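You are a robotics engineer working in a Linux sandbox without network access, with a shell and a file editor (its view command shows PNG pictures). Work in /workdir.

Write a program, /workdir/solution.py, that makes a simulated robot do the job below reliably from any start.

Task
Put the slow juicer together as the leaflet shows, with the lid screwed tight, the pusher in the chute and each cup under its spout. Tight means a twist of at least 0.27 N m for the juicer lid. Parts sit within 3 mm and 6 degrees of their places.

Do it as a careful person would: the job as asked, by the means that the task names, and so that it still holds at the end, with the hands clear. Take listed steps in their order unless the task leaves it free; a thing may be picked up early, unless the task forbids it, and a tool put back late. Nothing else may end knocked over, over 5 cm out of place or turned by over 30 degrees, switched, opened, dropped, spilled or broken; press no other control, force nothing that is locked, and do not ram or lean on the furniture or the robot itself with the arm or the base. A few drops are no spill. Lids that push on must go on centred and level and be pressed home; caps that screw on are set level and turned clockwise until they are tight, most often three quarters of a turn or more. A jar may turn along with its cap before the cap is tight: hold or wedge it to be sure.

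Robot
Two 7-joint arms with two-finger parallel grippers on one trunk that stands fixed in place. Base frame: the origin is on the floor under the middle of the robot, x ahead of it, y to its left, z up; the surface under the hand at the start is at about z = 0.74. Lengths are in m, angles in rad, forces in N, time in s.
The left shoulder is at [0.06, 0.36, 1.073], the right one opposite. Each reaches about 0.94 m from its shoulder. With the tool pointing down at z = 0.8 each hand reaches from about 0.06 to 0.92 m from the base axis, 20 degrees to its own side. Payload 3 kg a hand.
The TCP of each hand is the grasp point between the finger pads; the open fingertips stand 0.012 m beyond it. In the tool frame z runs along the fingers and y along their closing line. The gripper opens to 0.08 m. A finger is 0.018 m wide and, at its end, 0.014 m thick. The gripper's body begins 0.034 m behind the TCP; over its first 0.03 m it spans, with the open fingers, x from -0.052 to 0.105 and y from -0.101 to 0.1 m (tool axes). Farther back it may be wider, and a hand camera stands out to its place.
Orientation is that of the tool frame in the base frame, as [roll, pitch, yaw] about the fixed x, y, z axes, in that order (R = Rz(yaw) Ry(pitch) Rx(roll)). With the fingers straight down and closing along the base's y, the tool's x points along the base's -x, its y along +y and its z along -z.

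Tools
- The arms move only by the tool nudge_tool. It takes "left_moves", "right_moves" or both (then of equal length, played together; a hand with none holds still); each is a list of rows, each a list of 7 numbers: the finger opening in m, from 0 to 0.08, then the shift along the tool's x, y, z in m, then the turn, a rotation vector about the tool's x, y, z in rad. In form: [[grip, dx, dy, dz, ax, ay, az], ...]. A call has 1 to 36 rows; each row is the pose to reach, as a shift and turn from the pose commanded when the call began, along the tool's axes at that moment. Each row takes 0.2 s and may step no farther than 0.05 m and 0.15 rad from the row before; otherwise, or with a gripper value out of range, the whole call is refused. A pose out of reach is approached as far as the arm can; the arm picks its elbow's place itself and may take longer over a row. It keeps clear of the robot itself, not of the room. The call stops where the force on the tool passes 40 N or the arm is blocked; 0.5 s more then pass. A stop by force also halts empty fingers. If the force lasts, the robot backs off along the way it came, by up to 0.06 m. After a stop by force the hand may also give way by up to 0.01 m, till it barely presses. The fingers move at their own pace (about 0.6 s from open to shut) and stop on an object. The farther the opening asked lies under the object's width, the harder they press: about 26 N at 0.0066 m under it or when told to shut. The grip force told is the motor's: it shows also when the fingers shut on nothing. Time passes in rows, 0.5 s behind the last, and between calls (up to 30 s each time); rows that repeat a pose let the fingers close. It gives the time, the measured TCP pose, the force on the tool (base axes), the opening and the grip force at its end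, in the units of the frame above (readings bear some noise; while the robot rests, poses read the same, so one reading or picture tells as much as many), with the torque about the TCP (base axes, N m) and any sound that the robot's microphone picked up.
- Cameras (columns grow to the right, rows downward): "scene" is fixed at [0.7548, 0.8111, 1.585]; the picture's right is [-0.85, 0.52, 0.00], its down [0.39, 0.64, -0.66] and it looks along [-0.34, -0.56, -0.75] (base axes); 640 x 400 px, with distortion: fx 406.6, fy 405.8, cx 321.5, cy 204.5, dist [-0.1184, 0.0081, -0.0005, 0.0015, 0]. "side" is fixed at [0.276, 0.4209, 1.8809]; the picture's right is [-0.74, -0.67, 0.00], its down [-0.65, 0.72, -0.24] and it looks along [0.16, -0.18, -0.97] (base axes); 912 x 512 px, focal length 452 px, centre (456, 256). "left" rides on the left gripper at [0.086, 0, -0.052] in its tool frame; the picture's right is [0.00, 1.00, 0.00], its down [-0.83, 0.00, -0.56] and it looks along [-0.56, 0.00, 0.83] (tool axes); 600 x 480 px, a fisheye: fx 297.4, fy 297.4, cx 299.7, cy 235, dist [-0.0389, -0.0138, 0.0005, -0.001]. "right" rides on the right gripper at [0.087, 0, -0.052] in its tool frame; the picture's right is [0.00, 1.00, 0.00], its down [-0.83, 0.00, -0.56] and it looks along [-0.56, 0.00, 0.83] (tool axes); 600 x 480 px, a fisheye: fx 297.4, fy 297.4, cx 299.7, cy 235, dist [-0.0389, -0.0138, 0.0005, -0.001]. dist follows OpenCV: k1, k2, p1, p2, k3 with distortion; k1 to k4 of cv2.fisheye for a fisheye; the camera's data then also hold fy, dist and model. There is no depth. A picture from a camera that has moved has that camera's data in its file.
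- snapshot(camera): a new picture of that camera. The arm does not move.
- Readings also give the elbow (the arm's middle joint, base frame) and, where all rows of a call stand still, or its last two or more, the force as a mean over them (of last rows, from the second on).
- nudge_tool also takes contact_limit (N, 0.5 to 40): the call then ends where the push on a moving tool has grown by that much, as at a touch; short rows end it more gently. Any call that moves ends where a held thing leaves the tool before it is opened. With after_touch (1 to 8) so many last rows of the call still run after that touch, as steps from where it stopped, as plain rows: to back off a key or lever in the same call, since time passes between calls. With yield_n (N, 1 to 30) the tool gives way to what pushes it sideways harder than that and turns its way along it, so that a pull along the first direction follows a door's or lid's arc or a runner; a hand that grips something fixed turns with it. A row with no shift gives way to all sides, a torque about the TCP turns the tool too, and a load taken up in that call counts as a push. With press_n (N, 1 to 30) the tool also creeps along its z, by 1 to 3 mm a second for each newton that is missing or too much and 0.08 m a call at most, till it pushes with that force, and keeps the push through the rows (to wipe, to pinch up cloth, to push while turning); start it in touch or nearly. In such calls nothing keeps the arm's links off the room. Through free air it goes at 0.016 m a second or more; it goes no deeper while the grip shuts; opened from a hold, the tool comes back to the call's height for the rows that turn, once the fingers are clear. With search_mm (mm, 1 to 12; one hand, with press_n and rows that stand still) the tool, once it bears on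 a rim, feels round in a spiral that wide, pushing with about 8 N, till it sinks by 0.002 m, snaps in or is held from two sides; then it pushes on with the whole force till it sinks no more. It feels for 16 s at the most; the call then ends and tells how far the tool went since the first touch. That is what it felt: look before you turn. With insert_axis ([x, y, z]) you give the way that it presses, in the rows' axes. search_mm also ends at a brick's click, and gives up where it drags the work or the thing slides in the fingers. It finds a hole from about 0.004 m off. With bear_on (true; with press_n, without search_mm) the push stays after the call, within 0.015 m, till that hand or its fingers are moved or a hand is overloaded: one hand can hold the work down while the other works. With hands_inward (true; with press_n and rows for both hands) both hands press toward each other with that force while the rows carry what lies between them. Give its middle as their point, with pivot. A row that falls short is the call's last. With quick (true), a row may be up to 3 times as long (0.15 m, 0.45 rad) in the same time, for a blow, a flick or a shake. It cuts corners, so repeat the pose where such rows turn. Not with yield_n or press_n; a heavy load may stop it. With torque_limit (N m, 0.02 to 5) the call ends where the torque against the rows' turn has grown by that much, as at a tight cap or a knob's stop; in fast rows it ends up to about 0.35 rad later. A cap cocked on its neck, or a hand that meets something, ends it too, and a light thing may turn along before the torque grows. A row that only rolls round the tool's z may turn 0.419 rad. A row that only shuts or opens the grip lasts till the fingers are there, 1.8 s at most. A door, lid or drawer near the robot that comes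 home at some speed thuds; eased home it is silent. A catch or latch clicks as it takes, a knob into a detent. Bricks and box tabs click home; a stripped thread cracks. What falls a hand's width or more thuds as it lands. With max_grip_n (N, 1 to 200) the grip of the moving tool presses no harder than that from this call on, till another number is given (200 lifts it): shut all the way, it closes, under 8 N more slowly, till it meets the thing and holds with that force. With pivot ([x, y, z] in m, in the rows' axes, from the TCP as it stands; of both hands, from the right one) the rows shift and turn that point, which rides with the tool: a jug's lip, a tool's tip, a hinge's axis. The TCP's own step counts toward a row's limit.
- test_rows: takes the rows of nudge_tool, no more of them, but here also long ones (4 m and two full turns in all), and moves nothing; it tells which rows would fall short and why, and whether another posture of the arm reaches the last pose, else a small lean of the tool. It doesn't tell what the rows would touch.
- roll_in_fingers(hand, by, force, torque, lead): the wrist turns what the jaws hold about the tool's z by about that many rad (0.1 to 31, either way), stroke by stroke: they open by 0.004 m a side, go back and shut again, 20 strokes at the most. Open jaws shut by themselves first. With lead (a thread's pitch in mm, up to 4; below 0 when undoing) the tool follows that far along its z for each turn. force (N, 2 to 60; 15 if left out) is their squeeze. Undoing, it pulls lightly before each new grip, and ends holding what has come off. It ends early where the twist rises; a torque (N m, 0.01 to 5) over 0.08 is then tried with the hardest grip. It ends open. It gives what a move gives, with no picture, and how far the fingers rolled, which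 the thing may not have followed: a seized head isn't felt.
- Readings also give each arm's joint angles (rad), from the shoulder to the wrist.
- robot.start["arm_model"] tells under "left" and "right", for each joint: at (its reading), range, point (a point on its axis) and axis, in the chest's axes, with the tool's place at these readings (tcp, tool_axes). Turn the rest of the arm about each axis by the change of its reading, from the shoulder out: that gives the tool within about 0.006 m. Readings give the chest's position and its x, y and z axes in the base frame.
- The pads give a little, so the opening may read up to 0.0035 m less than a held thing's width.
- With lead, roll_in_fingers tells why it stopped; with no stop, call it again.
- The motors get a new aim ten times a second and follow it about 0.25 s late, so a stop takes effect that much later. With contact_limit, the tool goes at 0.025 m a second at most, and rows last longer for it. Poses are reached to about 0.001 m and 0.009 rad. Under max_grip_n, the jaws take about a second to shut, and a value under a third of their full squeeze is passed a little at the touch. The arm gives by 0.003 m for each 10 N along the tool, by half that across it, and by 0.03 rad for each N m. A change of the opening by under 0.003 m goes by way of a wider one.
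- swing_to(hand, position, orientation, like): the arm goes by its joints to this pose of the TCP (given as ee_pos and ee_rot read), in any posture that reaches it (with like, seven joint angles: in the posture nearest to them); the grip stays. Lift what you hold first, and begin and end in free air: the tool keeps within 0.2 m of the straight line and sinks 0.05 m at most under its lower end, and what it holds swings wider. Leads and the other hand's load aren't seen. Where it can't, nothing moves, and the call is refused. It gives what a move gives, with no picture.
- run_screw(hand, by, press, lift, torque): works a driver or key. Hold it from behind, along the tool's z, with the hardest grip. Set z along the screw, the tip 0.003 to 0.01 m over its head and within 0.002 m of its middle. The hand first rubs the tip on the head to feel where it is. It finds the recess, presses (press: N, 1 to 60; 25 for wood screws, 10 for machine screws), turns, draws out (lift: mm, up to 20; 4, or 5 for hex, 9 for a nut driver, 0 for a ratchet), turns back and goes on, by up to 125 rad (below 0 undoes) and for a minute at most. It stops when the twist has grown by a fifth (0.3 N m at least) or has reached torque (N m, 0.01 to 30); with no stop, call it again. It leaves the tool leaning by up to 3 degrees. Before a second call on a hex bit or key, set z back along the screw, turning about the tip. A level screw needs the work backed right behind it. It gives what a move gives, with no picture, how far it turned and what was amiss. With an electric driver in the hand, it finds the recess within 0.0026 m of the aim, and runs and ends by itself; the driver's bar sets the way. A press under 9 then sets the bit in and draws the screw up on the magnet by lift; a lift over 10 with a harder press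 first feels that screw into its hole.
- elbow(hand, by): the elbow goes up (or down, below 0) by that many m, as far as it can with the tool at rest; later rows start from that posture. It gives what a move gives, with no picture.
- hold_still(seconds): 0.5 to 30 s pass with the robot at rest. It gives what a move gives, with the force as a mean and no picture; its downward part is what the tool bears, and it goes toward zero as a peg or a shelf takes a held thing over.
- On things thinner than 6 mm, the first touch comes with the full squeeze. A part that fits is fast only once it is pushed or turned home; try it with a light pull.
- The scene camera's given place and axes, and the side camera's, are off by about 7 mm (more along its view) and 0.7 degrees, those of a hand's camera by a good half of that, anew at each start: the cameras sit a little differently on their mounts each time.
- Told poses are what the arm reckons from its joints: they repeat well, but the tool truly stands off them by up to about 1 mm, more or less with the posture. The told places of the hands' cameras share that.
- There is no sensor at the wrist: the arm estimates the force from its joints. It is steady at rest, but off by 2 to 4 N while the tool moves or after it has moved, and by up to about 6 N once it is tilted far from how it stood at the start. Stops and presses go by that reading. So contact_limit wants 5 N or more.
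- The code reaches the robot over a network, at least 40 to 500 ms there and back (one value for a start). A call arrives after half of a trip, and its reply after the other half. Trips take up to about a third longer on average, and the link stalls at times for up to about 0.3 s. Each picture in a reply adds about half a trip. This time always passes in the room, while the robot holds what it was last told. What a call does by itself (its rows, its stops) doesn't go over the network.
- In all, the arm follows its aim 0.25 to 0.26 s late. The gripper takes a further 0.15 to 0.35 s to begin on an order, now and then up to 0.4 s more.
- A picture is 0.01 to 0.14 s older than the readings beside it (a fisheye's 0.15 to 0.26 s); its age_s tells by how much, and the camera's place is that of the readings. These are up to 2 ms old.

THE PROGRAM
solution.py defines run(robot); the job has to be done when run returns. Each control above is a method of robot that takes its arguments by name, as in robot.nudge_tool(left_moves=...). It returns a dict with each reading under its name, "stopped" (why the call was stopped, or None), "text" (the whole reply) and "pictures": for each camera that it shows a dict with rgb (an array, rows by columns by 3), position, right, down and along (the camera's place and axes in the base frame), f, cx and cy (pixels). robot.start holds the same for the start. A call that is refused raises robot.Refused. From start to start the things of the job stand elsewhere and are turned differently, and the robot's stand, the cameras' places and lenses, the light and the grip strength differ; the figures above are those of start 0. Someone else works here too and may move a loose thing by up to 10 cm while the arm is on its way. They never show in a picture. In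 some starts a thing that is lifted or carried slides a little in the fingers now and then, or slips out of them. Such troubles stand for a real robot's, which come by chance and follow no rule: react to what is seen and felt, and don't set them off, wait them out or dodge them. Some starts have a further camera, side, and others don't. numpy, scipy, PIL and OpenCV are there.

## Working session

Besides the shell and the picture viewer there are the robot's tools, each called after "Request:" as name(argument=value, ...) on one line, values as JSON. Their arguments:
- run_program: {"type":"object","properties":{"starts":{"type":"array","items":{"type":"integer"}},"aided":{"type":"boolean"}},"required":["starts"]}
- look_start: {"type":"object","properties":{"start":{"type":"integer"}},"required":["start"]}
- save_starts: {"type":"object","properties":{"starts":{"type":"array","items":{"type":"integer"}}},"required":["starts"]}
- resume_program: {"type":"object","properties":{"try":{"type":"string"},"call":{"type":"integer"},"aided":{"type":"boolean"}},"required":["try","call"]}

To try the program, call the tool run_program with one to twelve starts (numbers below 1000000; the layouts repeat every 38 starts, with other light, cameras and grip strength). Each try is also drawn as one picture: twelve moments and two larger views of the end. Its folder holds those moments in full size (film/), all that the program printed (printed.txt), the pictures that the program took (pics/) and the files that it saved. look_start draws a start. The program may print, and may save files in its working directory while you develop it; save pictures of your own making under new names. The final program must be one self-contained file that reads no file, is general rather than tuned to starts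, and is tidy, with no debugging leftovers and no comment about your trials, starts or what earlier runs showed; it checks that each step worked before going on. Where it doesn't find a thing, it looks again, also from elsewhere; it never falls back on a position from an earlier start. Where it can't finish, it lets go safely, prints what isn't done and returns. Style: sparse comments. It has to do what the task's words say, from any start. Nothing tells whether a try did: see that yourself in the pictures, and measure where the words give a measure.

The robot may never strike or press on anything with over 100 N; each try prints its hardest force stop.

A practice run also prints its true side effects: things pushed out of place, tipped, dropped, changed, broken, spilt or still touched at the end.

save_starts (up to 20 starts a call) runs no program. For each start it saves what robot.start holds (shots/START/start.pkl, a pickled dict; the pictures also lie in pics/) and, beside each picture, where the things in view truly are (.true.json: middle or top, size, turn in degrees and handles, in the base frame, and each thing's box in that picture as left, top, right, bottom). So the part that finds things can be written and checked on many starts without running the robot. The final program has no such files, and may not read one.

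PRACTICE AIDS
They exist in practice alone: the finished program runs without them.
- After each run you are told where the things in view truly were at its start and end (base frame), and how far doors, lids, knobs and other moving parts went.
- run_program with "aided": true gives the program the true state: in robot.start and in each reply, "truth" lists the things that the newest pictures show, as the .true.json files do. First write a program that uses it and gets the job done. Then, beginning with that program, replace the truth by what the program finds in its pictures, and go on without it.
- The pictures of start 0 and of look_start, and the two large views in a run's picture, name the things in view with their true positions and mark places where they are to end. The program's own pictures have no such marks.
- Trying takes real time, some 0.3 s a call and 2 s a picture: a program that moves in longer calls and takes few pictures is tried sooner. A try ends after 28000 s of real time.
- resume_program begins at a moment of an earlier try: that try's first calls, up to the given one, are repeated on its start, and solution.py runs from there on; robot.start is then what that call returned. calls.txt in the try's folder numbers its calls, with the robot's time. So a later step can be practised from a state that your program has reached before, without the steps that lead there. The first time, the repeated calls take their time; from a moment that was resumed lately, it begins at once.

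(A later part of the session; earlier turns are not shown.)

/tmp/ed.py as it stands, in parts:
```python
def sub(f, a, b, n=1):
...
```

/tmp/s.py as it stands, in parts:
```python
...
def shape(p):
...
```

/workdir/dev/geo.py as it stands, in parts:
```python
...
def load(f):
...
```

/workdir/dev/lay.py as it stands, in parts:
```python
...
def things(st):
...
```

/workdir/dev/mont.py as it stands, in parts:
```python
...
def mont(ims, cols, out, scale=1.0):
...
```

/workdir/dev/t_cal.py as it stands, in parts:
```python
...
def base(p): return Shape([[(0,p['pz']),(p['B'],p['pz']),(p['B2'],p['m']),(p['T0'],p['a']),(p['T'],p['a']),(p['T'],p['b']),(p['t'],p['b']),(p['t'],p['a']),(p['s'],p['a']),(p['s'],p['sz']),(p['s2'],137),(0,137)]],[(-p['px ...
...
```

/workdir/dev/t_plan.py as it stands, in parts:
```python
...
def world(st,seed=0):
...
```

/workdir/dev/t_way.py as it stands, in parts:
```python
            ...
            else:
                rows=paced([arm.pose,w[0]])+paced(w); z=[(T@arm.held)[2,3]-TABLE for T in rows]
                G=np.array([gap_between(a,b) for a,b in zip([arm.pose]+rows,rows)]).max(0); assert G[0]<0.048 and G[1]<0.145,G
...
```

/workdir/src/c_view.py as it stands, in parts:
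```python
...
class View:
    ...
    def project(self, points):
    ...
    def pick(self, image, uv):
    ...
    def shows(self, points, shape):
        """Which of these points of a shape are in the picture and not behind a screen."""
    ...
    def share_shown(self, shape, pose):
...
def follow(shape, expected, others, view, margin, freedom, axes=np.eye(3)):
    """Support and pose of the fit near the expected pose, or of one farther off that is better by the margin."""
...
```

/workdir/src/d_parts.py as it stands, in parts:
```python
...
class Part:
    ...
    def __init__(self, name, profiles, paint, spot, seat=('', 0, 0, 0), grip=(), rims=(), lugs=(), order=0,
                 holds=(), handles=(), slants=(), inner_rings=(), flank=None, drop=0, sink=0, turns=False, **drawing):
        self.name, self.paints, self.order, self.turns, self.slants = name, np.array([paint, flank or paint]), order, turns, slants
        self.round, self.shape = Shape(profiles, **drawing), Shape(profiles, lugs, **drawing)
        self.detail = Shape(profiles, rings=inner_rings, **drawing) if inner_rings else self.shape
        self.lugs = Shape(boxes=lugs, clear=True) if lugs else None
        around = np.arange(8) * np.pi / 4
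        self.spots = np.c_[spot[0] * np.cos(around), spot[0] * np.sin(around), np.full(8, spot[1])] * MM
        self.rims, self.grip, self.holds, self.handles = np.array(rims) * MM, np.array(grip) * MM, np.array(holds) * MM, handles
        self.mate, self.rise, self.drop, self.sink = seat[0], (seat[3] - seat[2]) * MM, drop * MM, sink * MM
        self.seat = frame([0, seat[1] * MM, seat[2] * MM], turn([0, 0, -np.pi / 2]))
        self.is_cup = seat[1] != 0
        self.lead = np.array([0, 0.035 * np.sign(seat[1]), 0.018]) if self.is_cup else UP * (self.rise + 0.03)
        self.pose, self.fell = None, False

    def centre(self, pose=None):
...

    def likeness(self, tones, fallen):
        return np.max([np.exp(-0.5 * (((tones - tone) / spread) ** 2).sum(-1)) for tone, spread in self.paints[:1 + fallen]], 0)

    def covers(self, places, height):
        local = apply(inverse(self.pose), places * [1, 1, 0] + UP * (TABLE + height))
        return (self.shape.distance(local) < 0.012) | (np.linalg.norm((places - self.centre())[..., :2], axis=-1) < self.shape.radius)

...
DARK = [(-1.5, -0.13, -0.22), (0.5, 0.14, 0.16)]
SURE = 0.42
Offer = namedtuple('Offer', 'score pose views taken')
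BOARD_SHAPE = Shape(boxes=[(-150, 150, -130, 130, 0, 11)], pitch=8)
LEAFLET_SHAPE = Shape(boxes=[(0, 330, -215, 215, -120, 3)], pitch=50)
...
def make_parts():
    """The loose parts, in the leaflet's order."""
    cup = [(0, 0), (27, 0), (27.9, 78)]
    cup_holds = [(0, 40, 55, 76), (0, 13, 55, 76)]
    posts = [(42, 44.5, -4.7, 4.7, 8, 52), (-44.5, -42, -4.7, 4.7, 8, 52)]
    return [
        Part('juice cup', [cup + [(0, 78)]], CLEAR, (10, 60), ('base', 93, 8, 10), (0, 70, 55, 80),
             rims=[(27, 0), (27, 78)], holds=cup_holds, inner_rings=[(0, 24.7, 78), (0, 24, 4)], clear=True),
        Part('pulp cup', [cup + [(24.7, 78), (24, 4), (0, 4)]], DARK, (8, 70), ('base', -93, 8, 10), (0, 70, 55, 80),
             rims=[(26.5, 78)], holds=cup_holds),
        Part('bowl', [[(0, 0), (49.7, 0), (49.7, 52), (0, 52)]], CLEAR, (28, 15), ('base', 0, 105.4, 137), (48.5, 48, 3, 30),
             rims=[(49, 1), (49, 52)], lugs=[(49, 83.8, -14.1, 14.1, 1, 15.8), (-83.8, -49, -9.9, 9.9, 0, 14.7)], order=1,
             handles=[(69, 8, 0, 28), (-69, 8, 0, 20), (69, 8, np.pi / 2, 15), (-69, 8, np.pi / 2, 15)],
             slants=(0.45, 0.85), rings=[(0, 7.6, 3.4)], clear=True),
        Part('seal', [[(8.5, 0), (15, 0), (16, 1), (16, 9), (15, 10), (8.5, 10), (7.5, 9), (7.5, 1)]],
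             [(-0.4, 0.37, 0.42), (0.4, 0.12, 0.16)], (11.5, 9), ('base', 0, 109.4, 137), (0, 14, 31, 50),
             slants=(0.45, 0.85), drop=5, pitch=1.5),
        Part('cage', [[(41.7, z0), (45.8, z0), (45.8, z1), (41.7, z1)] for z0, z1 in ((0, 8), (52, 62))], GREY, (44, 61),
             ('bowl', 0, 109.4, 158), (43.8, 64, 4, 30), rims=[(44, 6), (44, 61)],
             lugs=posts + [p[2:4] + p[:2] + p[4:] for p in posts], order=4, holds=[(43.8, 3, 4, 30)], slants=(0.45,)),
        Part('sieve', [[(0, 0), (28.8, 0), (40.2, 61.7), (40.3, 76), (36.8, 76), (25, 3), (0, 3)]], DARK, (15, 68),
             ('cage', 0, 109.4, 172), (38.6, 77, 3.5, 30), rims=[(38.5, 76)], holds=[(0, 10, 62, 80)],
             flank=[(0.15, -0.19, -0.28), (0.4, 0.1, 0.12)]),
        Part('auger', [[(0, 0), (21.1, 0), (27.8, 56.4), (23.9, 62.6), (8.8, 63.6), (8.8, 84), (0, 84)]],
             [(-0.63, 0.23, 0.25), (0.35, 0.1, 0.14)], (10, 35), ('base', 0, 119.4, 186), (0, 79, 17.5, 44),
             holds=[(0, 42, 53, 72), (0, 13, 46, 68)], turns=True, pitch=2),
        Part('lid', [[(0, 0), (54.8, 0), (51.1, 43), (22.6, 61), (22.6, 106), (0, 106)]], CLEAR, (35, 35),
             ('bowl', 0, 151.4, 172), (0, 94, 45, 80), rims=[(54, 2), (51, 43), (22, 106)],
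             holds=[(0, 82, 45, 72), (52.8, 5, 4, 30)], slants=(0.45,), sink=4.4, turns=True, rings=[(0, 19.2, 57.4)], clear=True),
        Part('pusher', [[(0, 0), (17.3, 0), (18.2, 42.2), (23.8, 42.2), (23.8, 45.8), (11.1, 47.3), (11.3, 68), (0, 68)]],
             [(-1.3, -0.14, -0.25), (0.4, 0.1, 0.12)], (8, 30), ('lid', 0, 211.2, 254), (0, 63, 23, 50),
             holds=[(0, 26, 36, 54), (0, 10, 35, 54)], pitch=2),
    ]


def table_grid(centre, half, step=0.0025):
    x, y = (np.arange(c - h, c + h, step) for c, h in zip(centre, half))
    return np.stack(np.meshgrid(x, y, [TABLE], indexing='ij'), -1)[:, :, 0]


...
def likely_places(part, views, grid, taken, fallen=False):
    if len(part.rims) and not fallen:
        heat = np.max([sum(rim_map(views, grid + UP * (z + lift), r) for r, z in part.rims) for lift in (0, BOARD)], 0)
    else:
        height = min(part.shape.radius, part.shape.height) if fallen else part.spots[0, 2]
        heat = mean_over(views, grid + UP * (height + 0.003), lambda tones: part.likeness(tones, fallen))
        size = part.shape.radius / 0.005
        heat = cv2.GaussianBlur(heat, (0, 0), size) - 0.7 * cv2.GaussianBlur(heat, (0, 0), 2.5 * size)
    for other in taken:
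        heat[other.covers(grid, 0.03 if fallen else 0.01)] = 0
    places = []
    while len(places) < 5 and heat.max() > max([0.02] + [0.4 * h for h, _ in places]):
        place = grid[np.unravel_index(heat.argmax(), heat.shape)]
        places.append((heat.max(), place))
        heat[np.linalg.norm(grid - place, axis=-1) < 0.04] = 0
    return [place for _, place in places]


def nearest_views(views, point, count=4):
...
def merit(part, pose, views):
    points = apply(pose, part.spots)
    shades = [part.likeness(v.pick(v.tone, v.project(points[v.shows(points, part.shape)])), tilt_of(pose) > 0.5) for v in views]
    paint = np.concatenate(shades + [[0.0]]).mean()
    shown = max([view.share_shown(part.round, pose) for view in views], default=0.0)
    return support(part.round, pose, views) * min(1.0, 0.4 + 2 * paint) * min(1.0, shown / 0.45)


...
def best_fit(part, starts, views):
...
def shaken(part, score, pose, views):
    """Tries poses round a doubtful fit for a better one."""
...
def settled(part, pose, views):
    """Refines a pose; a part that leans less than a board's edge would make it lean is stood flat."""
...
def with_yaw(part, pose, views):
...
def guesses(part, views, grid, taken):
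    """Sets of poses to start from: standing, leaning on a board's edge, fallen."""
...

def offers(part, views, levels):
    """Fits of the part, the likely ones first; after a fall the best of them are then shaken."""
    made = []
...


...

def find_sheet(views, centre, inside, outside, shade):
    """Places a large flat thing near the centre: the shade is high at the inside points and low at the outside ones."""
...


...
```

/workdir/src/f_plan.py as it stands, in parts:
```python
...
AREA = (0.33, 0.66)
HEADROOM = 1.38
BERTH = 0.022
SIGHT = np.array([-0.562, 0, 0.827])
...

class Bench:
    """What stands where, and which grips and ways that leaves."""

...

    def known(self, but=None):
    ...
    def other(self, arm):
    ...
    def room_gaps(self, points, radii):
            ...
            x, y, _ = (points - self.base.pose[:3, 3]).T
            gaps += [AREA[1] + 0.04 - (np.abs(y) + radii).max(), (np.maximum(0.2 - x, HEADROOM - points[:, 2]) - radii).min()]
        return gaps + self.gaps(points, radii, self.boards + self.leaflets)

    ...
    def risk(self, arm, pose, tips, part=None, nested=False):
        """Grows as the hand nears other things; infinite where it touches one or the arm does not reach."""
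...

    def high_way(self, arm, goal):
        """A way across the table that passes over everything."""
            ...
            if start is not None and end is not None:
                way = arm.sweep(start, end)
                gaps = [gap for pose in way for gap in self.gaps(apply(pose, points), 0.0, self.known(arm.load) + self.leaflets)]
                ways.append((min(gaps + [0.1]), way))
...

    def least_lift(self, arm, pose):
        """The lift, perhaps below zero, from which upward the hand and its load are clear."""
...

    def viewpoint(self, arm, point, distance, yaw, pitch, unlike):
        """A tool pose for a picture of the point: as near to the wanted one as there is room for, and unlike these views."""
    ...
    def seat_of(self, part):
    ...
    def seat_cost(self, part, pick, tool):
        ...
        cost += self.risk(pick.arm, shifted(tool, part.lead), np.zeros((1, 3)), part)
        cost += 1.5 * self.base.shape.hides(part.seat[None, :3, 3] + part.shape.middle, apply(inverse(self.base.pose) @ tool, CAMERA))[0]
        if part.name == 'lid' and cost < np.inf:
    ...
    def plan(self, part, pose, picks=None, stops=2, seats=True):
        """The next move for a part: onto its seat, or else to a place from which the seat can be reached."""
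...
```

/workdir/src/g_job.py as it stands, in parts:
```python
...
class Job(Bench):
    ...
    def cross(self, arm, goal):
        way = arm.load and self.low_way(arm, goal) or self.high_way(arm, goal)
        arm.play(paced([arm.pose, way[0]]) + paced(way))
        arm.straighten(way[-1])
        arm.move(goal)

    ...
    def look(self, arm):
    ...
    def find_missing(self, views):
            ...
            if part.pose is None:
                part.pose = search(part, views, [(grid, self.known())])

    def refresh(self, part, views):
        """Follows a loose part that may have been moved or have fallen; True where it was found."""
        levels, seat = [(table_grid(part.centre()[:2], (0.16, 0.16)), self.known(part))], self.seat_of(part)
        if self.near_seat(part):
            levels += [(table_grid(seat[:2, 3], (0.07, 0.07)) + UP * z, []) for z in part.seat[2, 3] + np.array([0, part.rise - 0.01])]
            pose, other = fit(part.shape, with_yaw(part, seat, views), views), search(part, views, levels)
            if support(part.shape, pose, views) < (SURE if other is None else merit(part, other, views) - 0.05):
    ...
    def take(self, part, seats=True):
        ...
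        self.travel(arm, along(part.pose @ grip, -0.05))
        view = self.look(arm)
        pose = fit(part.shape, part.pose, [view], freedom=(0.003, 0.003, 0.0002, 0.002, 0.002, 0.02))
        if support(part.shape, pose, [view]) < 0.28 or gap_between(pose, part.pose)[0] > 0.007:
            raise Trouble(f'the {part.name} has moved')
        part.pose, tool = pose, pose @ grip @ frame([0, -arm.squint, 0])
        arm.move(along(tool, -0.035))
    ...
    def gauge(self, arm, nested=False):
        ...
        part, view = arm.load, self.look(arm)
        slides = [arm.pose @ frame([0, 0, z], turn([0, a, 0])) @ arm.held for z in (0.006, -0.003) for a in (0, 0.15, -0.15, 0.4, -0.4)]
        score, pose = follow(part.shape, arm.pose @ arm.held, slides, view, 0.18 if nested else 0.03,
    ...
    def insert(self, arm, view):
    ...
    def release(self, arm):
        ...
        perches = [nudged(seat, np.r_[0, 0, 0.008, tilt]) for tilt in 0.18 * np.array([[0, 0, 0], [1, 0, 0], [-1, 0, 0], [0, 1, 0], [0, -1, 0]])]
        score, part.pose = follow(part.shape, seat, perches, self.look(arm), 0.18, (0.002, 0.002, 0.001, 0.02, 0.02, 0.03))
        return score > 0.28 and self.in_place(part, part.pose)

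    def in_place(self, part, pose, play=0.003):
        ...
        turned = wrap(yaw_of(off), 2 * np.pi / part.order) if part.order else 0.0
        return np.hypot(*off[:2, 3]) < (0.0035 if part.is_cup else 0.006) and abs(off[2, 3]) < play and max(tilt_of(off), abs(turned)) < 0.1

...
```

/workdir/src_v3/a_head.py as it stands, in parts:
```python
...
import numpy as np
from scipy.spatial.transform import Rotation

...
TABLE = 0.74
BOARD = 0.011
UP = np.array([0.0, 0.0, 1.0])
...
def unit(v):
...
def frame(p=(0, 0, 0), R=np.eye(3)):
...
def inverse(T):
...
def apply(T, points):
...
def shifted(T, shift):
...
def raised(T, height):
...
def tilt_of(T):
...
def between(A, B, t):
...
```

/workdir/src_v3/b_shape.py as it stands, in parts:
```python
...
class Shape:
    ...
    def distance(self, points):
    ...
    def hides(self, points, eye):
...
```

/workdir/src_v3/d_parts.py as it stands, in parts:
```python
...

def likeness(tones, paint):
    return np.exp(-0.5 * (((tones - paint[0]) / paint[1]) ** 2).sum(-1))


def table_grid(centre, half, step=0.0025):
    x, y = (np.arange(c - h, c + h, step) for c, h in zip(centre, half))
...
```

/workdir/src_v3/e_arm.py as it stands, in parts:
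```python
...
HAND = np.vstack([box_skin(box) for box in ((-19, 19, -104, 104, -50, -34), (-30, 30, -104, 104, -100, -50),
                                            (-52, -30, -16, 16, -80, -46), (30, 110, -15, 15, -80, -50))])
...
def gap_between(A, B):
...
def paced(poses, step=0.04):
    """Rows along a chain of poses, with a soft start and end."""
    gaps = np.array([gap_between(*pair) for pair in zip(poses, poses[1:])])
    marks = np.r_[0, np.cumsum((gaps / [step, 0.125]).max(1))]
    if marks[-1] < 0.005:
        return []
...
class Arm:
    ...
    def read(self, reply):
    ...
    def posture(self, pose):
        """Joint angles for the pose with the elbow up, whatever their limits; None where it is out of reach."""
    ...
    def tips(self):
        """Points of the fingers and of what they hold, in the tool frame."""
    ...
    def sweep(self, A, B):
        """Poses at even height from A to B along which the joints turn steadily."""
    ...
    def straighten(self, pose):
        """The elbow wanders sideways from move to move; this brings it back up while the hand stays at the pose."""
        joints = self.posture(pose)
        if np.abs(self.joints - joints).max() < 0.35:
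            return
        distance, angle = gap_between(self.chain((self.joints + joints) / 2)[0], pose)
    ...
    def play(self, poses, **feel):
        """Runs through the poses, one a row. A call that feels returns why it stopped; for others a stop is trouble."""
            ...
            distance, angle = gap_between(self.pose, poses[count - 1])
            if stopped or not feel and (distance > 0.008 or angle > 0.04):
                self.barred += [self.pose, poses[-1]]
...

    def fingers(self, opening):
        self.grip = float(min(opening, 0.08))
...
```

```bash
cd /workdir; sed -n '/===== juice/,/===== pulp/p' runs/018_start4/log.txt | sed 's/t0.0 //g; s/  */ /g' | cut -c1-200; for r in runs/018_*; do echo $r $(grep "sits" $r/log.txt | head -2 | sed 's/.*sits//; s/p\[[^]]*\]//; s/  */ /g' | cut -c1-90); done;  grep -B3 -A8 "missed" runs/018_start0/log.txt runs/018_start4/log.txt -h | grep -v target | sed 's/t0.0 //g; s/  */ /g' | cut -c1-180
```

```text
 51 60 ===== juice cup
 58 95 refresh juice cup True p[ 454.8 -352.8 10.9] y-7 | err[-1. -1. -0.] true t0 y-4.0
 58 95 seen juice cup p[ 454.8 -352.8 10.9] y-7 | err[-1. -1. -0.] true t0 y-4.0 merit [0.77, 0.74]
 58 95 plan ('2.6', 'right', 'p[ 455. -353. 81.] lean0 y47', 'seat', 'p[463. 43. 78.] lean0 y72')
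 64 104 took juice cup p[ 454.8 -353. 10.9] y-7 pre 0.76 w 54.3 q [ 0.01 0.13 0.01 2.74 0.02 0.27 -0.82]
 69 112 gauge p[463. 79. 26.8] y19 | err[-1. -1. 1.] true t0 y22.0 slid [ 0.4 -0.7 -0.5] [ 2. 2. -9.] s0 0.68 max 0.68 k0 w 54.3
 69 112 target [463.9 42.6] base [464.1 -50.4]
 71 114 gauge p[465.7 49.8 10.7] t4.1 y19 | err[-0. 3. -3.] true t0 y22.0 slid [-2.1 -0.7 3.6] [ 2. -67. -9.] s0 0.45 max 0.57 k4 w 54.3
 71 114 target [464.1 42.9] base [464.3 -50.1]
 73 115 gauge p[461.9 39.7 17.2] t5.0 y19 | err[ 0. 4. -1.] true t4 y22.0 slid [-4.5 -0.5 1. ] [ 2. 17. -9.] s0 0.51 max 0.60 k7 w 54.3
 73 115 target [463.4 42.8] base [463.5 -50.2]
 75 117 gauge p[466.5 48.4 11.3] t2.3 y19 | err[ 2. 8. -5.] true t1 y22.0 slid [-8.2 -0.5 5. ] [ 2. -16. -9.] s0 0.44 max 0.59 k4 w 54.3
 76 118 . {'contact_limit': 8} z78.2 F [-0.3, 0.7, 5.2] T [0.05, -0.29, 0.04] w 0.0543 
 77 118 gaugeN p[473.7 75.7 8.6] t23.6 y19 | err[ 5. 21. -3.] true t1 y22.0 slid [-10.4 -0.4 5.5] [ 5. -389. -5.] s0 0.00 max 0.32 k6 w 54.3
 77 118 pressed False proud -0.7
 79 120 gauge p[466.5 54.4 10.1] t2.0 y19 | err[ 4. 16. -8.] true t1 y22.0 slid [-17.4 -0. 7.8] [ 9. 31. -7.] s0 0.19 max 0.51 k3 w 54.3
 79 120 target [463.6 42.7] base [463.8 -50.3]
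 81 121 gauge p[462.6 46. 18.4] t2.5 y19 | err[ 2. 10. -6.] true t3 y22.0 slid [-10.6 -0.3 5.4] [ 9. 0. -8.] s0 0.50 max 0.56 k8 w 54.3
 81 121 target [463.7 42.4] base [463.9 -50.6]
 83 122 gauge p[462.2 44.6 17.8] t2.4 y19 | err[ 2. 8. -5.] true t2 y22.0 slid [-10.1 -0.5 5.1] [ 7. -28. -8.] s0 0.56 max 0.56 k0 w 54.3
 83 122 target [463.8 42.3] base [464. -50.7]
 85 124 gauge p[465.3 44.6 15.7] t3.8 y19 | err[ 2. 7. -5.] true t2 y22.0 slid [-8.6 -0.6 4.7] [ 8. -86. -7.] s0 0.59 max 0.59 k0 w 54.3
 86 126 . {'contact_limit': 8} z82.8 F [-0.4, 0.9, -1.2] T [0.0, -0.05, 0.12] w 0.0543 stopped in row 5 (right hand): CONTACT
 87 126 gaugeN p[466.1 44.8 8.2] t4.0 y19 | err[ 1. 8. -5.] true t3 y21.0 slid [-8.6 -0.6 4.6] [ 8. -87. -8.] s0 0.60 max 0.60 k0 w 54.3
 87 126 pressed True proud -0.4
 90 129 sits True p[463.5 40.9 8. ] t0.8 y19 | err[-2. 2. -2.] true t5 y21.0 off seat [-0.3 -1.4 0.2] s0 0.56 max 0.56 k0
 90 129 ===== pulp cup
runs/018_start0 True t0.1 y-37 | err[-2. 0. 1.] true t0 y117.0 off seat [-0.5 0.8 0.6] s0 0.82 max 0.82 k True t0.2 y89 | err[-0. -0. 1.] true t0 y99.0 off seat [ 0.3 -0.5 0.7] s0 0.78 max 0.78 k
runs/018_start1 True t0.1 y-72 | err[1. 0. 0.] true t0 y-114.0 off seat [1.2 0.7 0.1] s0 0.85 max 0.85 k0 True t0.1 y89 | err[ 1. -2. 1.] true t0 y-16.0 off seat [ 0.9 -0.8 0.6] s0 0.79 max 0.79
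runs/018_start10 True t0.1 y72 | err[-1. 0. 0.] true t0 y78.0 off seat [ 0.2 -1.1 0.1] s0 0.65 max 0.65 k0
runs/018_start11 True t0.2 y-91 | err[ 1. -0. 1.] true t0 y16.0 off seat [0.2 0.6 0.9] s0 0.80 max 0.80 k0 True t0.1 y54 | err[-1. -1. -0.] true t0 y116.0 off seat [-0.3 -0.1 0. ] s0 0.82 max 0.82
runs/018_start12 True t0.3 y90 | err[-1. -1. 0.] true t0 y168.0 off seat [0.8 1. 0.2] s0 0.76 max 0.76 k0 True t1.4 y35 | err[-1. -3. 1.] true t0 y168.0 off seat [ 0.1 -3.1 1.2] s0 0.82 max 0.82
runs/018_start13 True t0.1 y56 | err[1. 1. 0.] true t0 y143.0 off seat [-0.3 1.3 0.2] s0 0.85 max 0.85 k0 True t0.2 y72 | err[ 0. -0. -0.] true t0 y-120.0 off seat [ 0.5 -0.1 0. ] s0 0.81 max 0.8
runs/018_start16 True t0.1 y18 | err[-0. -0. 0.] true t0 y-135.0 off seat [0.1 0.3 0.2] s0 0.84 max 0.84 k True t1.1 y36 | err[-1. -1. 1.] true t0 y59.0 off seat [-0. -1.2 0.6] s0 0.81 max 0.81 k0
runs/018_start18
runs/018_start3 True t0.2 y18 | err[-0. 2. 0.] true t0 y-62.0 off seat [-0.3 0.2 0.4] s0 0.82 max 0.82 k0 True t0.7 y-90 | err[1. 2. 0.] true t0 y-36.0 off seat [0.4 0.6 0.5] s0 0.75 max 0.75 k0
runs/018_start4 True t0.8 y19 | err[-2. 2. -2.] true t5 y21.0 off seat [-0.3 -1.4 0.2] s0 0.56 max 0.56 k True t1.9 y72 | err[-1. -3. 1.] true t0 y-38.0 off seat [ 0.6 -2.8 1.5] s0 0.76 max 0.77
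runs/018_start6 True t0.3 y-36 | err[ 0. -1. 0.] true t0 y-51.0 off seat [ 0. -0.3 0.4] s0 0.83 max 0.83 True t0.1 y54 | err[-1. -2. 1.] true t0 y-8.0 off seat [-0. -0.5 0.6] s0 0.77 max 0.77 k0
runs/018_start9 True t0.4 y0 | err[-1. 0. -1.] true t0 y-138.0 off seat [-1.2 0.1 -0.9] s0 0.65 max 0.70 True t0.1 y-0 | err[-1. -2. 0.] true t0 y174.0 off seat [-0.5 -0.7 0.4] s0 0.79 max 0.79
159 254 refresh seal True p[ 595.9 -292.1 11.2] y-2 | err[-1. -0. 0.] true t0 y-62.0
159 254 seen seal p[ 595.9 -292.1 11.2] y-2 | err[-1. -0. 0.] true t0 y-62.0 merit [0.76, 0.76]
159 254 plan ('4.6', 'right', 'p[ 596. -292. 25.] lean0 y-20', 'seat', 'p[563. 100. 123.] lean0 y90')
165 265 TROUBLE in take the fingers missed the seal sup 0.75
173 275 refresh seal True p[ 622.9 -224.8 11.1] y1 | err[-1. 0. 0.] true t0 y-66.0
179 283 refresh seal True p[ 622.7 -224.9 11.1] y-0 | err[-1. 0. 0.] true t0 y-66.0
179 283 seen seal p[ 622.7 -224.9 11.1] y-0 | err[-1. 0. 0.] true t0 y-66.0 merit [0.73, 0.7]
179 283 plan ('5.0', 'right', 'p[ 623. -225. 25.] lean0 y108', 'seat', 'p[563. 100. 123.] lean0 y90')
186 294 took seal p[ 622.4 -223.5 11.2] y-0 pre 0.68 w 31.0 q [ 0.21 0.62 0.03 2.07 -0.04 0.45 -1.62]
190 301 gauge p[563.4 99.8 166.7] t1.6 y-18 | err[-1. 1. -0.] true t0 y-83.0 slid [ 1.4 0.3 -0.2] [ 2. -9. 0.] s0 0.76 max 0.76 k0 w 31.0
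192 303 gauge p[563.8 100.9 142.4] t1.8 y-18 | err[-0. 1. 0.] true t0 y-83.0 slid [ 1.5 0.3 -0.2] [ 0. -16. -0.] s0 0.77 max 0.77 k0 w 31.0
--
207 305 refresh sieve True p[303.7 14.8 -0.1] y-1 | err[-1. -0. -0.] true t0 y149.0
207 305 seen sieve p[303.7 14.8 -0.1] y-1 | err[-1. -0. -0.] true t0 y149.0 merit [0.7, 0.71]
207 305 plan ('0.0', 'left', 'p[272. -7. 77.] lean0 y-55', 'seat', 'p[425. -51. 186.] lean0 y-90')
213 315 TROUBLE in take the fingers missed the sieve sup 0.74
221 325 refresh sieve True p[321. 63.7 -0.3] y9 | err[-1. -0. -0.] true t0 y150.0
227 334 refresh sieve True p[321.1 63.8 -0.4] y5 | err[-1. -0. -0.] true t0 y150.0
227 334 seen sieve p[321.1 63.8 -0.4] y5 | err[-1. -0. -0.] true t0 y150.0 merit [0.61, 0.7]
227 334 plan ('-0.1', 'left', 'p[286. 48. 77.] lean0 y-67', 'seat', 'p[425. -51. 186.] lean0 y-90')
233 344 took sieve p[321. 64.1 -0.1] t0.1 y5 pre 0.74 w 3.0 q [ 0.73 0.13 0.19 2.77 -0.12 0.24 -0.14]
237 349 gauge p[462.5 -49.7 202.4] y-20 | err[-2. 0. -1.] true t1 y126.0 slid [ 3.3 -1.2 -0. ] [ 0. 5. 35.] s0 0.62 max 0.63 k0 w 3.0
239 350 gauge p[462.2 -52.2 176.5] y-20 | err[-2. -0. 0.] true t0 y126.0 slid [ 3.3 -1.4 -0.2] [ 1. 4. 30.] s0 0.65 max 0.65 k0 w 3.0
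```

```bash
cd /workdir/dev; python3 show.py 018_start4 69 71 73 85 87 90
```

```text
(no output)
```

View /workdir/v/a.png

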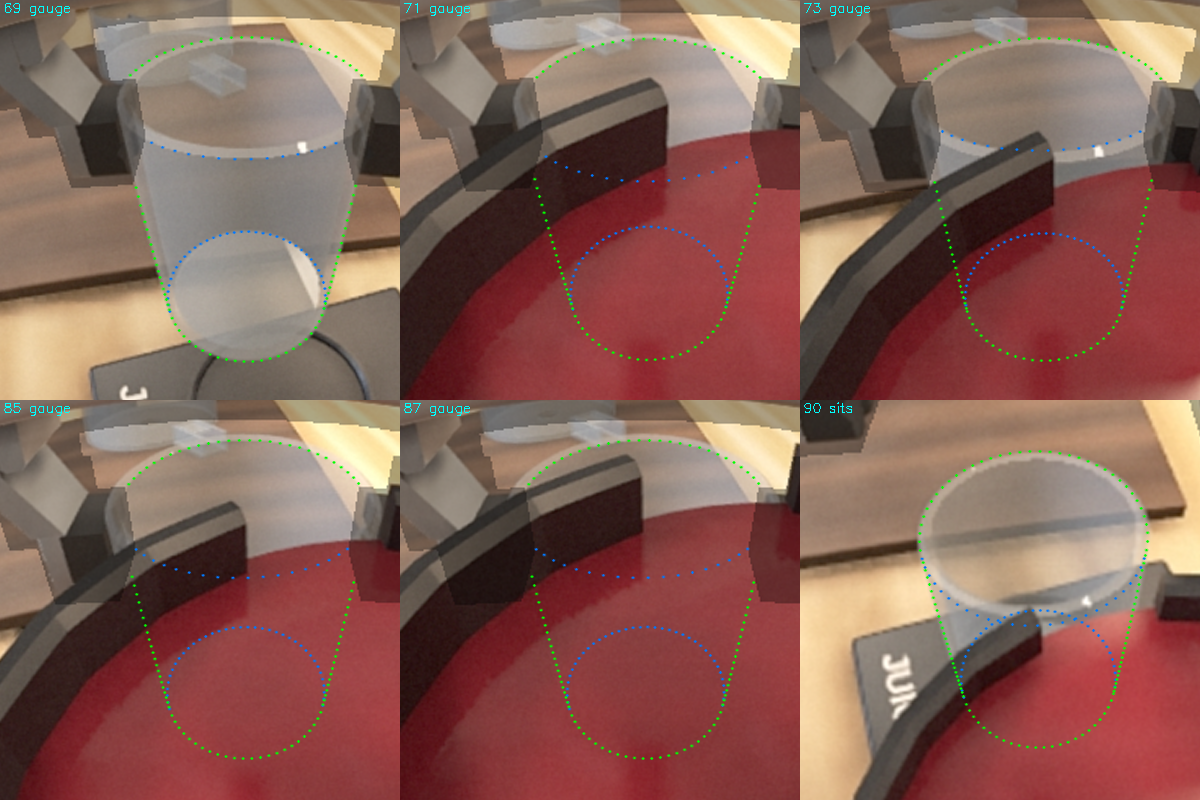

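```bash
cd /workdir && cat > /tmp/e1.py <<'EOF'
exec(open('/tmp/ed.py').read())
# ---- search
f='src/d_parts.py'
sub(f, "self.name, self.paints, self.order, self.turns, self.slants = name, np.array([paint, flank or paint]), order, turns, slants",
 "self.name, self.paint, self.flank, self.order, self.turns, self.slants = name, paint, flank or paint, order, turns, slants")
between(f, "    def likeness(self, tones, fallen):", "    def covers(", "")
sub(f, "def table_grid(", '''def likeness(tones, paint):
    return np.exp(-0.5 * (((tones - paint[0]) / paint[1]) ** 2).sum(-1))


def table_grid(''')
sub(f, "lambda tones: part.likeness(tones, fallen))", "lambda tones: likeness(tones, part.flank if fallen else part.paint))")
sub(f, '''    shades = [part.likeness(v.pick(v.tone, v.project(points[v.shows(points, part.shape)])), tilt_of(pose) > 0.5) for v in views]
    paint = np.concatenate(shades + [[0.0]]).mean()
''', '''    tones = np.vstack([v.pick(v.tone, v.project(points[v.shows(points, part.shape)])) for v in views] + [[9.0] * 3])
    paint = np.maximum(likeness(tones, part.paint), likeness(tones, part.flank) * (tilt_of(pose) > 0.5)).mean()
''')
sub(f, ",\n             flank=[(0.15, -0.19, -0.28), (0.4, 0.1, 0.12)]),", ", flank=STEEL),")
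sub(f, "rims=[(26.5, 78)], holds=cup_holds),", "rims=[(26.5, 78)], holds=cup_holds, flank=STEEL),")
sub(f, "holds=[(0, 26, 36, 54), (0, 10, 35, 54)], pitch=2),", "holds=[(0, 26, 36, 54), (0, 10, 35, 54)], flank=[(-0.9, -0.15, -0.26), (0.3, 0.1, 0.12)], pitch=2),")
sub(f, "SURE = 0.42\n", "STEEL = [(0.0, -0.18, -0.29), (0.45, 0.1, 0.12)]\nSURE = 0.42\n")
sub(f, "Offer = namedtuple('Offer', 'score pose views taken')\n", "Level = namedtuple('Level', 'grid taken')\nOffer = namedtuple('Offer', 'score pose views level')\n")
between(f, "def offers(part, views, levels):", "def find_sheet", '''def plausible(part, pose, level):
    foot = apply(pose, part.shape.creases[:, :3])[:, 2].min() - level.grid[0, 0, 2]
    return -0.012 < foot < 0.035 and not any(other.covers(part.centre(pose), 0.03) for other in level.taken)


def offers(part, views, levels):
    """Fits of the part, the likely ones first; after a fall the best of them are then shaken."""
    made = []
    for level in levels:
        for starts in guesses(part, views, *level):
            near = nearest_views(views, part.centre(starts[0]))
            made.append(Offer(*best_fit(part, starts, near), near, level))
            yield made[-1]
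    for offer in sorted(made, key=lambda offer: -offer.score)[:10] if part.fell else ():
        yield Offer(*shaken(part, offer.score, offer.pose, offer.views), offer.views, offer.level)


def search(part, views, levels):
    """The part's pose on one of these levels (a grid and the things that stand on it), or None."""
    best = Offer(SURE, None, [], None)
    for offer in offers(part, views, levels):
        if offer.score > best.score and plausible(part, offer.pose, offer.level):
            best = offer
        if best.score > 0.6:
            break
    return None if best.pose is None else settled(part, with_yaw(part, best.pose, best.views), best.views)


''')
f='src/g_job.py'
sub(f, "search(part, views, [(grid, self.known())])", "search(part, views, [Level(grid, self.known())])")
sub(f, "levels, seat = [(table_grid(part.centre()[:2], (0.16, 0.16)), self.known(part))], self.seat_of(part)", "levels, seat = [Level(table_grid(part.centre()[:2], (0.16, 0.16)), self.known(part))], self.seat_of(part)")
sub(f, "            levels += [(table_grid(seat[:2, 3], (0.07, 0.07)) + UP * z, []) for z in part.seat[2, 3] + np.array([0, part.rise - 0.01])]\n",
"""            perches = part.seat[2, 3] + np.linspace(0, max(0.0, part.rise - 0.01), 1 + int(np.ceil(part.rise / 0.04)))
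            levels += [Level(table_grid(seat[:2, 3], (0.07, 0.07)) + UP * z, []) for z in np.unique(perches)]
""")
# ---- cups
sub(f, '''        slides = [arm.pose''', '''        nested = nested or view.share_shown(part.shape, arm.pose @ arm.held) < 0.5
        slides = [arm.pose''')
sub(f, '''        score, part.pose = follow(part.shape, seat, perches, self.look(arm), 0.18, (0.002, 0.002, 0.001, 0.02, 0.02, 0.03))
        return score > 0.28 and self.in_place(part, part.pose)
''', '''        view = self.look(arm)
        score, part.pose = follow(part.shape, seat, perches, view, 0.18, (0.002, 0.002, 0.001, 0.02, 0.02, 0.03))
        plain = not part.is_cup or view.share_shown(part.shape, seat) > 0.8
        return plain and score > 0.28 and self.in_place(part, part.pose)
''')
sub(f, "        return np.hypot(*off[:2, 3]) < (0.0035 if part.is_cup else 0.006) and abs(off[2, 3]) < play and max(tilt_of(off), abs(turned)) < 0.1",
"""        room, lean = (0.003, 0.06) if part.is_cup else (0.006, 0.1)
        return np.hypot(*off[:2, 3]) < room and abs(off[2, 3]) < play and max(tilt_of(off), abs(turned)) < lean""")
# ---- ways
sub(f, '''        way = arm.load and self.low_way(arm, goal) or self.high_way(arm, goal)
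        arm.play(paced([arm.pose, way[0]]) + paced(way))
        arm.straighten(way[-1])
''', '''        arm.run_along(arm.load and self.low_way(arm, goal) or self.high_way(arm, goal))
''')
f='src/e_arm.py'
sub(f, '''    gaps = np.array([gap_between(*pair) for pair in zip(poses, poses[1:])])
    marks = np.r_[0, np.cumsum((gaps / [step, 0.125]).max(1))]
''', '''    lengths = [max(np.linalg.norm((B - A)[:3, 3] / step), gap_between(A, B)[1] / 0.125) for A, B in zip(poses, poses[1:])]
    marks = np.r_[0, np.cumsum(lengths)]
''')
sub(f, "        if np.abs(self.joints - joints).max() < 0.35:\n", "        if joints is None or np.abs(self.joints - joints).max() < 0.28:\n")
sub(f, "(distance > 0.008 or angle > 0.04)", "(distance > 0.008 or angle > 0.07)")
sub(f, "    def fingers(self, opening):", '''    def run_along(self, way):
        """A load goes gently. An empty hand is drawn in leg by leg, since the elbow swings outward meanwhile."""
        joints, step = self.posture(way[-1]), 0.04 if self.load is None else np.array([0.025, 0.025, 0.04])
        drawn_in = self.load is None and joints is not None and joints[1] < 0.1 and abs(joints[0] - self.joints[0]) > 0.4
        for leg in (way[:2], way[1:11], way[10:]) if drawn_in else (way,):
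            self.play(paced([self.pose, leg[0]]) + paced(leg, step))
            self.straighten(leg[-1])

    def fingers(self, opening):''')
f='src/f_plan.py'
sub(f, "HEADROOM = 1.38\n", "WALL = 0.675\nHEADROOM = 1.38\n")
sub(f, "AREA[1] + 0.04 - (np.abs(y) + radii).max()", "WALL - (np.abs(y) + radii).max()")
sub(f, '''    def high_way(self, arm, goal):''', '''    def off_walls(self, pose, points):
        y = apply(pose, points)[:, 1] - (0.0 if self.base.pose is None else self.base.pose[1, 3])
        return shifted(pose, [0, max(0, 0.015 - WALL - y.min()) - max(0, y.max() - WALL + 0.015), 0])

    def high_way(self, arm, goal):''')
sub(f, "                way = arm.sweep(start, end)\n", "                way = [self.off_walls(pose, points) for pose in arm.sweep(start, end)]\n")
between(f, "    def least_lift(self, arm, pose):", "    def viewpoint(", '''    def lowest_clear(self, arm, pose, points, berth):
        """The pose at the least height from which upward these points of the hand and its load are clear."""
        points = apply(pose, points)
        lifts = TABLE + BOARD + 0.018 - points[:, 2].min() + np.arange(0, 0.32, 0.012)
        blocked = np.zeros(len(lifts), bool)
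        for thing in self.known(arm.load) + self.leaflets:
            reach = 0.33 if thing in self.leaflets else thing.shape.radius + 0.04 + berth
            near = points[np.linalg.norm((points - thing.pose[:3, 3])[:, :2], axis=1) < reach]
            if len(near):
                blocked |= (thing.shape.distance(apply(inverse(thing.pose), near + UP * lifts[:, None, None])) < berth).any(1)
        return raised(pose, lifts[0] + 0.012 * max(np.flatnonzero(blocked) + 1, default=0))

    def low_way(self, arm, goal):
        """A way that keeps the load near the table and off its edge, round things rather than over them; else None."""
        if arm.posture(arm.pose) is None or arm.posture(goal) is None or len(self.known()) <= len(self.parts):
            return None
        direct, points = arm.sweep(arm.pose, goal), np.vstack([HAND, arm.tips()])
        aside = 0.025 * unit(np.cross(UP, goal[:3, 3] - arm.pose[:3, 3]))

        def clear_pose(cell, berth):
            k = min(int(cell[0]), len(direct) - 2)
            return self.lowest_clear(arm, shifted(between(*direct[k:k + 2], cell[0] - k), aside * cell[1]), points, berth)

        cells = np.array(list(product(range(len(direct)), range(-8, 9))))
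        places = np.array([apply(clear_pose(cell, BERTH + 0.008) @ arm.held, arm.load.shape.middle) for cell in cells])
        x, _, z = (places - self.base.pose[:3, 3]).T
        rates = (z - z.min() + 0.05) * (1 + 10 * np.maximum(x, 0) + 25 * np.maximum(-0.13 - x, 0))
        for _ in range(8):
            route = cheapest_route(cells, places, rates, 8, len(cells) - 9)
            way = stepped([clear_pose(cell, BERTH) for cell in rounded(cells[route])], arm.pose, goal)
            bad = [self.risk(arm, pose, np.zeros((1, 3)), arm.load) == np.inf for pose in way]
            if not any(bad[1:-1]):
                return way
            rates[route[bad]] *= 20
        return None

''')
sub(f, '''class Bench:''', '''def cheapest_route(cells, places, rates, first, last):
    """Steps between neighbouring cells, each at its length times their rates."""
    lengths = np.linalg.norm(places[:, None, :2] - places[:, :2], axis=2) + 0.002
    costs = (np.abs(cells[:, None] - cells).max(2) == 1) * lengths * (rates[:, None] + rates)
    onward, route = dijkstra(costs, indices=last, return_predecessors=True)[1], [first]
    while route[-1] != last:
        route.append(onward[route[-1]])
    return np.array(route)


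def rounded(cells):
    for _ in range(2):
        cells = np.vstack([cells[0], (cells[:-2] + 2 * cells[1:-1] + cells[2:]) / 4, cells[-1]])
    return cells


def stepped(way, start, goal):
    """The way with its heights evened out: it rises steeply, in good time, and does not dip between things."""
    heights = np.array([pose[2, 3] for pose in way])
    heights[[0, -1]] = np.maximum(heights[[0, -1]], [start[2, 3], goal[2, 3]])
    heights = maximum_filter1d(grey_closing(heights, 5, mode='nearest'), 3)
    return [raised(pose, height - pose[2, 3]) for pose, height in zip(way, heights)]


class Bench:''')
sub('src/a_head.py', "from scipy.spatial.transform import Rotation", "from scipy.ndimage import grey_closing, maximum_filter1d\nfrom scipy.sparse.csgraph import dijkstra\nfrom scipy.spatial.transform import Rotation")
sub(f, "cost += 1.5 * self.base.shape.hides(", "cost += 3 * self.base.shape.hides(")
sub('dev/t_way.py', "rows=paced([arm.pose,w[0]])+paced(w);", "rows=paced([arm.pose,w[0]])+paced(w,np.array([.025,.025,.04]));")
EOF
python3 /tmp/e1.py; cd dev; python3 t_lost.py 018_start10 'pulp cup' 394 -150 97 100;  python3 t_lost.py 017_start2 sieve 546 19 378 381; python3 t_way.py 18 0 4 10
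```

```text
True [  350.3  -136.5   767.  -1559.7   197.9   191.2] 89.8993723014503 0.7437710498853678 1.2620587348937988
True [535.3  57.  760.3 896.  -15.4 516.1] 50.72757134342515 0.6651032361935996 8.650846719741821
18: juice 00000000000011111111100 1.0s | pulp  00000000000000000000 0.5s | bowl 000000000133333444455555555 1.2s | seal 0000001111110000112345566666 1.0s | cage 00000000001234456666666 1.5s | sieve 000000012345666666 1.6s | auger 0000000000000012345666777 2.3s | lid 11111111111111112334567777777 1.7s | pushe 0000000000123457899999 1.4s | 
0: juice 0000000000 1.0s | pulp  111111111111111111000 0.6s | bowl 0000000001333444455555 1.0s | seal 01111111000012333345666666 1.2s | cage 0000000000002344456666666 1.3s | sieve 00000123455666666 1.7s | auger 00000000000123445666777 1.4s | lid 0000000000111111235667777777 2.0s | pushe 0000000000000000134566789999 1.5s | 
4: juice 0000000000001233333321100 0.9s | pulp  0000000000001111111 0.6s | bowl 0000000000001333333444455555555 1.0s | seal 001123333333345666666 1.4s | cage 111111111111111133456666666 1.1s | sieve 0001234666666 1.9s | auger 000000001111111111111100000000 0.9s | lid 0001233344444566667777777 2.3s | pushe 00000001234567899999 1.6s | 
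10: juice 0000000000111111000111111111111 0.9s | pulp  00001111111111000 0.8s | bowl 00000000000000233334455555555 1.0s | seal 11111111112333333344444 0.9s | cage 01111111111111345666666 1.3s | sieve 000112345666666 2.3s | auger 000000000000000123455666777 1.4s | lid 00000000000111111245677777777 2.0s | pushe 000000000000001234567799999 1.3s | 
```

```bash
cd /workdir/dev; cat > /tmp/tw.py <<'EOF'
import sys; sys.path.insert(0,'/workdir/dev')
from t_plan import *
ims=[]
for st in map(int,sys.argv[1:]):
    J=world(st); b=J.base.pose[:3,3]; im=np.full((330,660,3),255,np.uint8); P2=lambda p:(int(330-(p[1]-b[1])*500),int(190-(p[0]-b[0])*500))
    cv2.rectangle(im,P2(b+[-.24,.66,0]),P2(b+[.37,-.66,0]),(200,200,200),1)
    for p in J.parts:
        if p.pose is None: p.pose=frame([5,5,0])
    for p in J.known(): cv2.circle(im,P2(p.centre()),int(p.shape.radius*500),(0,0,0),1); cv2.putText(im,p.name[:3],P2(p.centre()),0,0.35,(0,0,0))
    for p in J.parts:
        if p.pose[0,3]<4:
            P=J.plan(p,p.pose); arm=P.pick.arm; arm.pose=raised(p.pose@P.pick.grip,0.018); arm.load=p; arm.held=inverse(P.pick.grip); arm.width=P.pick.width
            goal=shifted(P.goal@P.pick.grip,p.lead if P.seats else UP*0.025); w=J.low_way(arm,goal)
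            if w is None: print(st,p.name,'NONE')
            else:
                for T in paced(w,np.array([.025,.025,.04])):
                    c=T@arm.held; h=min(1,(c[2,3]-TABLE)/0.2); cv2.circle(im,P2(c[:3,3]),2,(255*(1-h),0,255*h),-1)
            arm.load=None
        p.pose=J.seat_of(p); J.seated.append(p)
    cv2.putText(im,str(st),(5,15),0,0.5,(0,0,0)); ims.append(im)
mont(ims,2,'/workdir/v/a.png')
EOF
python3 /tmp/tw.py 18 0 4 10 2 7 & python3 t_plan.py 0 1 2 3 4 5 6 7 8 9 10 11 12 13 14 15 16 17 18 19 | sed 's/  */ /g'; wait
```

```text
0: juice l 0.6 -53/ 0 | pulp r 1.1 4/16 | bowl l 3.0 -54/ 0 | seal r 6.1 -26/ 0 | cage l -0.1 0/ 0 | sieve l -0.1 -49/ 0 | auger r -0.0 57/ 0 | lid r 0.1 63/ 0 | pushe r 2.1 -1/21 | 10s
1: juice l 0.8 -37/ 0 | pulp r 0.6 8/ 0 | bowl l 3.0 -47/ 0 | seal r 5.8 30/ 0 | cage l -0.0 -82/11 | sieve l -0.1 -89/ 0 | auger r 3.2 63/ 0 RELAY | auger r 0.1 44/ 0 | lid r 0.1 45/ 0 | pushe r -0.1 32/ 0 | 15s
2: juice l 0.8 -127/ 0 | pulp r 0.8 36/ 0 | bowl l 3.0 -1/ 0 | seal r 5.8 173/ 0 | cage l -0.1 -35/ 0 | sieve l -0.1 -76/ 0 | auger r 2.4 63/ 0 RELAY | auger r 0.1 37/ 0 | lid r 0.1 57/ 0 | pushe r -0.1 33/ 0 | 15s
3: juice l 1.0 -112/ 0 | pulp r 2.6 -4/ 7 | bowl l 3.0 -75/ 0 | seal r 7.1 76/ 0 | cage l 0.0 -52/11 | sieve l 0.0 -1/15 | auger r 5.0 63/14 RELAY | auger r 0.1 36/ 0 | lid r 0.1 57/ 0 | pushe r -0.0 49/ 0 | 17s
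4: juice r 2.8 14/10 | pulp r 0.6 23/ 0 | bowl l 3.1 22/ 0 | seal r 6.4 106/ 0 | cage l 2.2 -5/23 | sieve l 0.0 -49/ 0 | auger r 2.3 -37/21 RELAY | auger r 0.1 36/ 0 | lid r 0.2 77/ 0 | pushe l 2.0 -117/ 0 | 16s
5: juice l 2.3 -102/ 0 | pulp r 0.5 103/ 0 | bowl l 3.0 -45/ 0 | seal r 5.8 62/ 0 | cage l -0.1 -7/ 0 | sieve l -0.1 -65/ 0 | auger r -0.0 37/ 0 | lid r 0.1 69/ 7 | pushe r -0.1 72/ 0 | 14s
6: juice r -0.2 44/ 0 RELAY | juice l 4.4 -54/10 | pulp r 1.1 63/ 0 | bowl l 3.0 -75/ 0 | seal r 6.2 7/ 0 | cage l 0.0 -31/12 | sieve l -0.1 -64/ 0 | auger r -0.0 30/ 0 | lid r 0.1 65/ 0 | pushe r 1.2 38/20 RELAY | pushe r 0.1 30/ 0 | 19s
7: juice l 1.0 -107/ 0 | pulp l 3.2 -111/ 0 | bowl l 3.1 -102/ 0 | seal r 5.8 -5/ 0 | cage l -0.1 -60/ 0 | sieve l -0.1 -78/ 0 | auger r 0.2 143/ 0 | lid r 0.1 64/ 0 | pushe r -0.1 16/ 0 | 18s
8: juice r 2.8 9/10 | pulp r 0.7 81/ 0 | bowl l 3.0 -19/ 0 | seal r 7.1 -97/26 | cage l -0.1 -70/ 0 | sieve l 0.1 -101/ 0 | auger r 1.3 154/ 0 | lid r 0.1 46/ 0 | pushe r -0.1 81/ 0 | 16s
9: juice r 2.8 5/10 | pulp r 0.9 70/ 0 | bowl l 3.1 9/ 0 | seal r 7.3 -37/ 0 | cage l 2.2 -1/21 | sieve l -0.1 -97/ 0 | auger r 2.1 63/28 RELAY | auger r 0.2 33/ 0 | lid r 0.1 67/ 0 | pushe r -0.1 76/ 0 | 18s
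10: juice r 2.8 10/10 | pulp r 2.8 3/21 | bowl l 3.1 22/ 0 | seal l 9.7 0/ 4 RELAY | seal l 5.9 -70/ 0 | cage l 2.2 14/21 | sieve r -0.0 62/ 0 | auger r -0.0 29/ 0 | lid r 0.1 57/ 0 | pushe r 2.1 -26/21 | 22s
11: juice l 1.7 -4/ 0 | pulp r 0.5 40/ 0 | bowl l 3.1 9/11 | seal r 6.9 36/ 0 | cage l -0.1 -35/ 0 | sieve l -0.1 -58/ 0 | auger r -0.0 42/ 0 | lid r 0.1 56/ 0 | pushe r -0.0 96/ 0 | 16s
12: juice r 2.3 -8/21 | pulp r 0.9 44/ 0 | bowl l 3.1 20/ 0 | seal r 5.8 -110/ 0 | cage l -0.1 -64/ 0 | sieve l -0.1 -46/ 0 | auger r -0.0 41/ 0 | lid r 0.1 60/ 0 | pushe r -0.1 36/ 0 | 13s
13: juice l 1.4 -142/ 0 | pulp r 0.8 26/ 0 | bowl l 3.0 2/ 0 | seal l 11.4 9/14 RELAY | seal r 5.7 41/ 0 | cage l 1.1 -30/10 | sieve l -0.1 -80/ 0 | auger r -0.0 25/ 0 | lid r 0.1 56/ 0 | pushe r 2.1 -36/21 | 20s
14: juice r 1.0 67/ 0 | pulp r 0.6 46/16 | bowl l 3.1 -125/ 0 | seal r 7.2 83/ 0 | cage l 0.0 -33/ 9 | sieve l -0.1 -54/ 0 | auger r 0.3 56/ 0 | lid r 0.1 47/ 0 | pushe r 0.3 42/ 0 | 14s
15: juice l 1.2 -151/ 0 | pulp r 0.6 79/ 0 | bowl l 3.0 -20/ 0 | seal r 6.1 69/21 RELAY | seal r 5.8 54/ 0 | cage l -0.1 -51/ 0 | sieve l -0.1 -42/ 0 | auger r -0.0 77/ 0 | lid r 0.4 30/ 0 | pushe r -0.1 55/ 0 | 21s
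16: juice l 2.8 -116/ 0 | pulp r 0.7 68/ 0 | bowl l 3.0 -107/ 0 | seal r 5.2 -110/25 RELAY | seal r 5.7 86/ 0 | cage r 1.5 99/ 0 | sieve l 0.1 -28/ 0 | auger r 2.3 -21/21 RELAY | auger r 0.1 36/ 0 | lid r 0.1 76/ 0 | pushe r -0.1 51/ 0 | 27s
17: juice r 2.8 18/10 | pulp r 0.7 69/ 0 | bowl l 3.1 -132/ 0 | seal r 5.6 -71/ 0 | cage l -0.1 -31/ 0 | sieve r 0.2 17/ 0 | auger r 0.0 139/ 0 | lid r 0.1 61/ 0 | pushe r 1.1 -3/10 | 16s
18: juice r 2.8 8/10 | pulp r 0.6 52/ 0 | bowl l 3.1 8/ 0 | seal r 5.5 71/ 0 | cage l -0.1 -69/ 0 | sieve l -0.1 -62/ 0 | auger r 0.1 135/ 0 | lid r 0.1 44/ 8 | pushe r -0.1 33/ 0 | 15s
19: juice l 1.1 -94/ 0 | pulp r 0.6 24/ 0 | bowl l 3.0 -35/ 0 | seal r 7.0 76/ 0 | cage l -0.1 -114/ 0 | sieve l 0.1 -156/ 0 | auger r -0.0 19/ 0 | lid r 0.2 7/ 7 | pushe r 3.3 -20/31 | 15s
```

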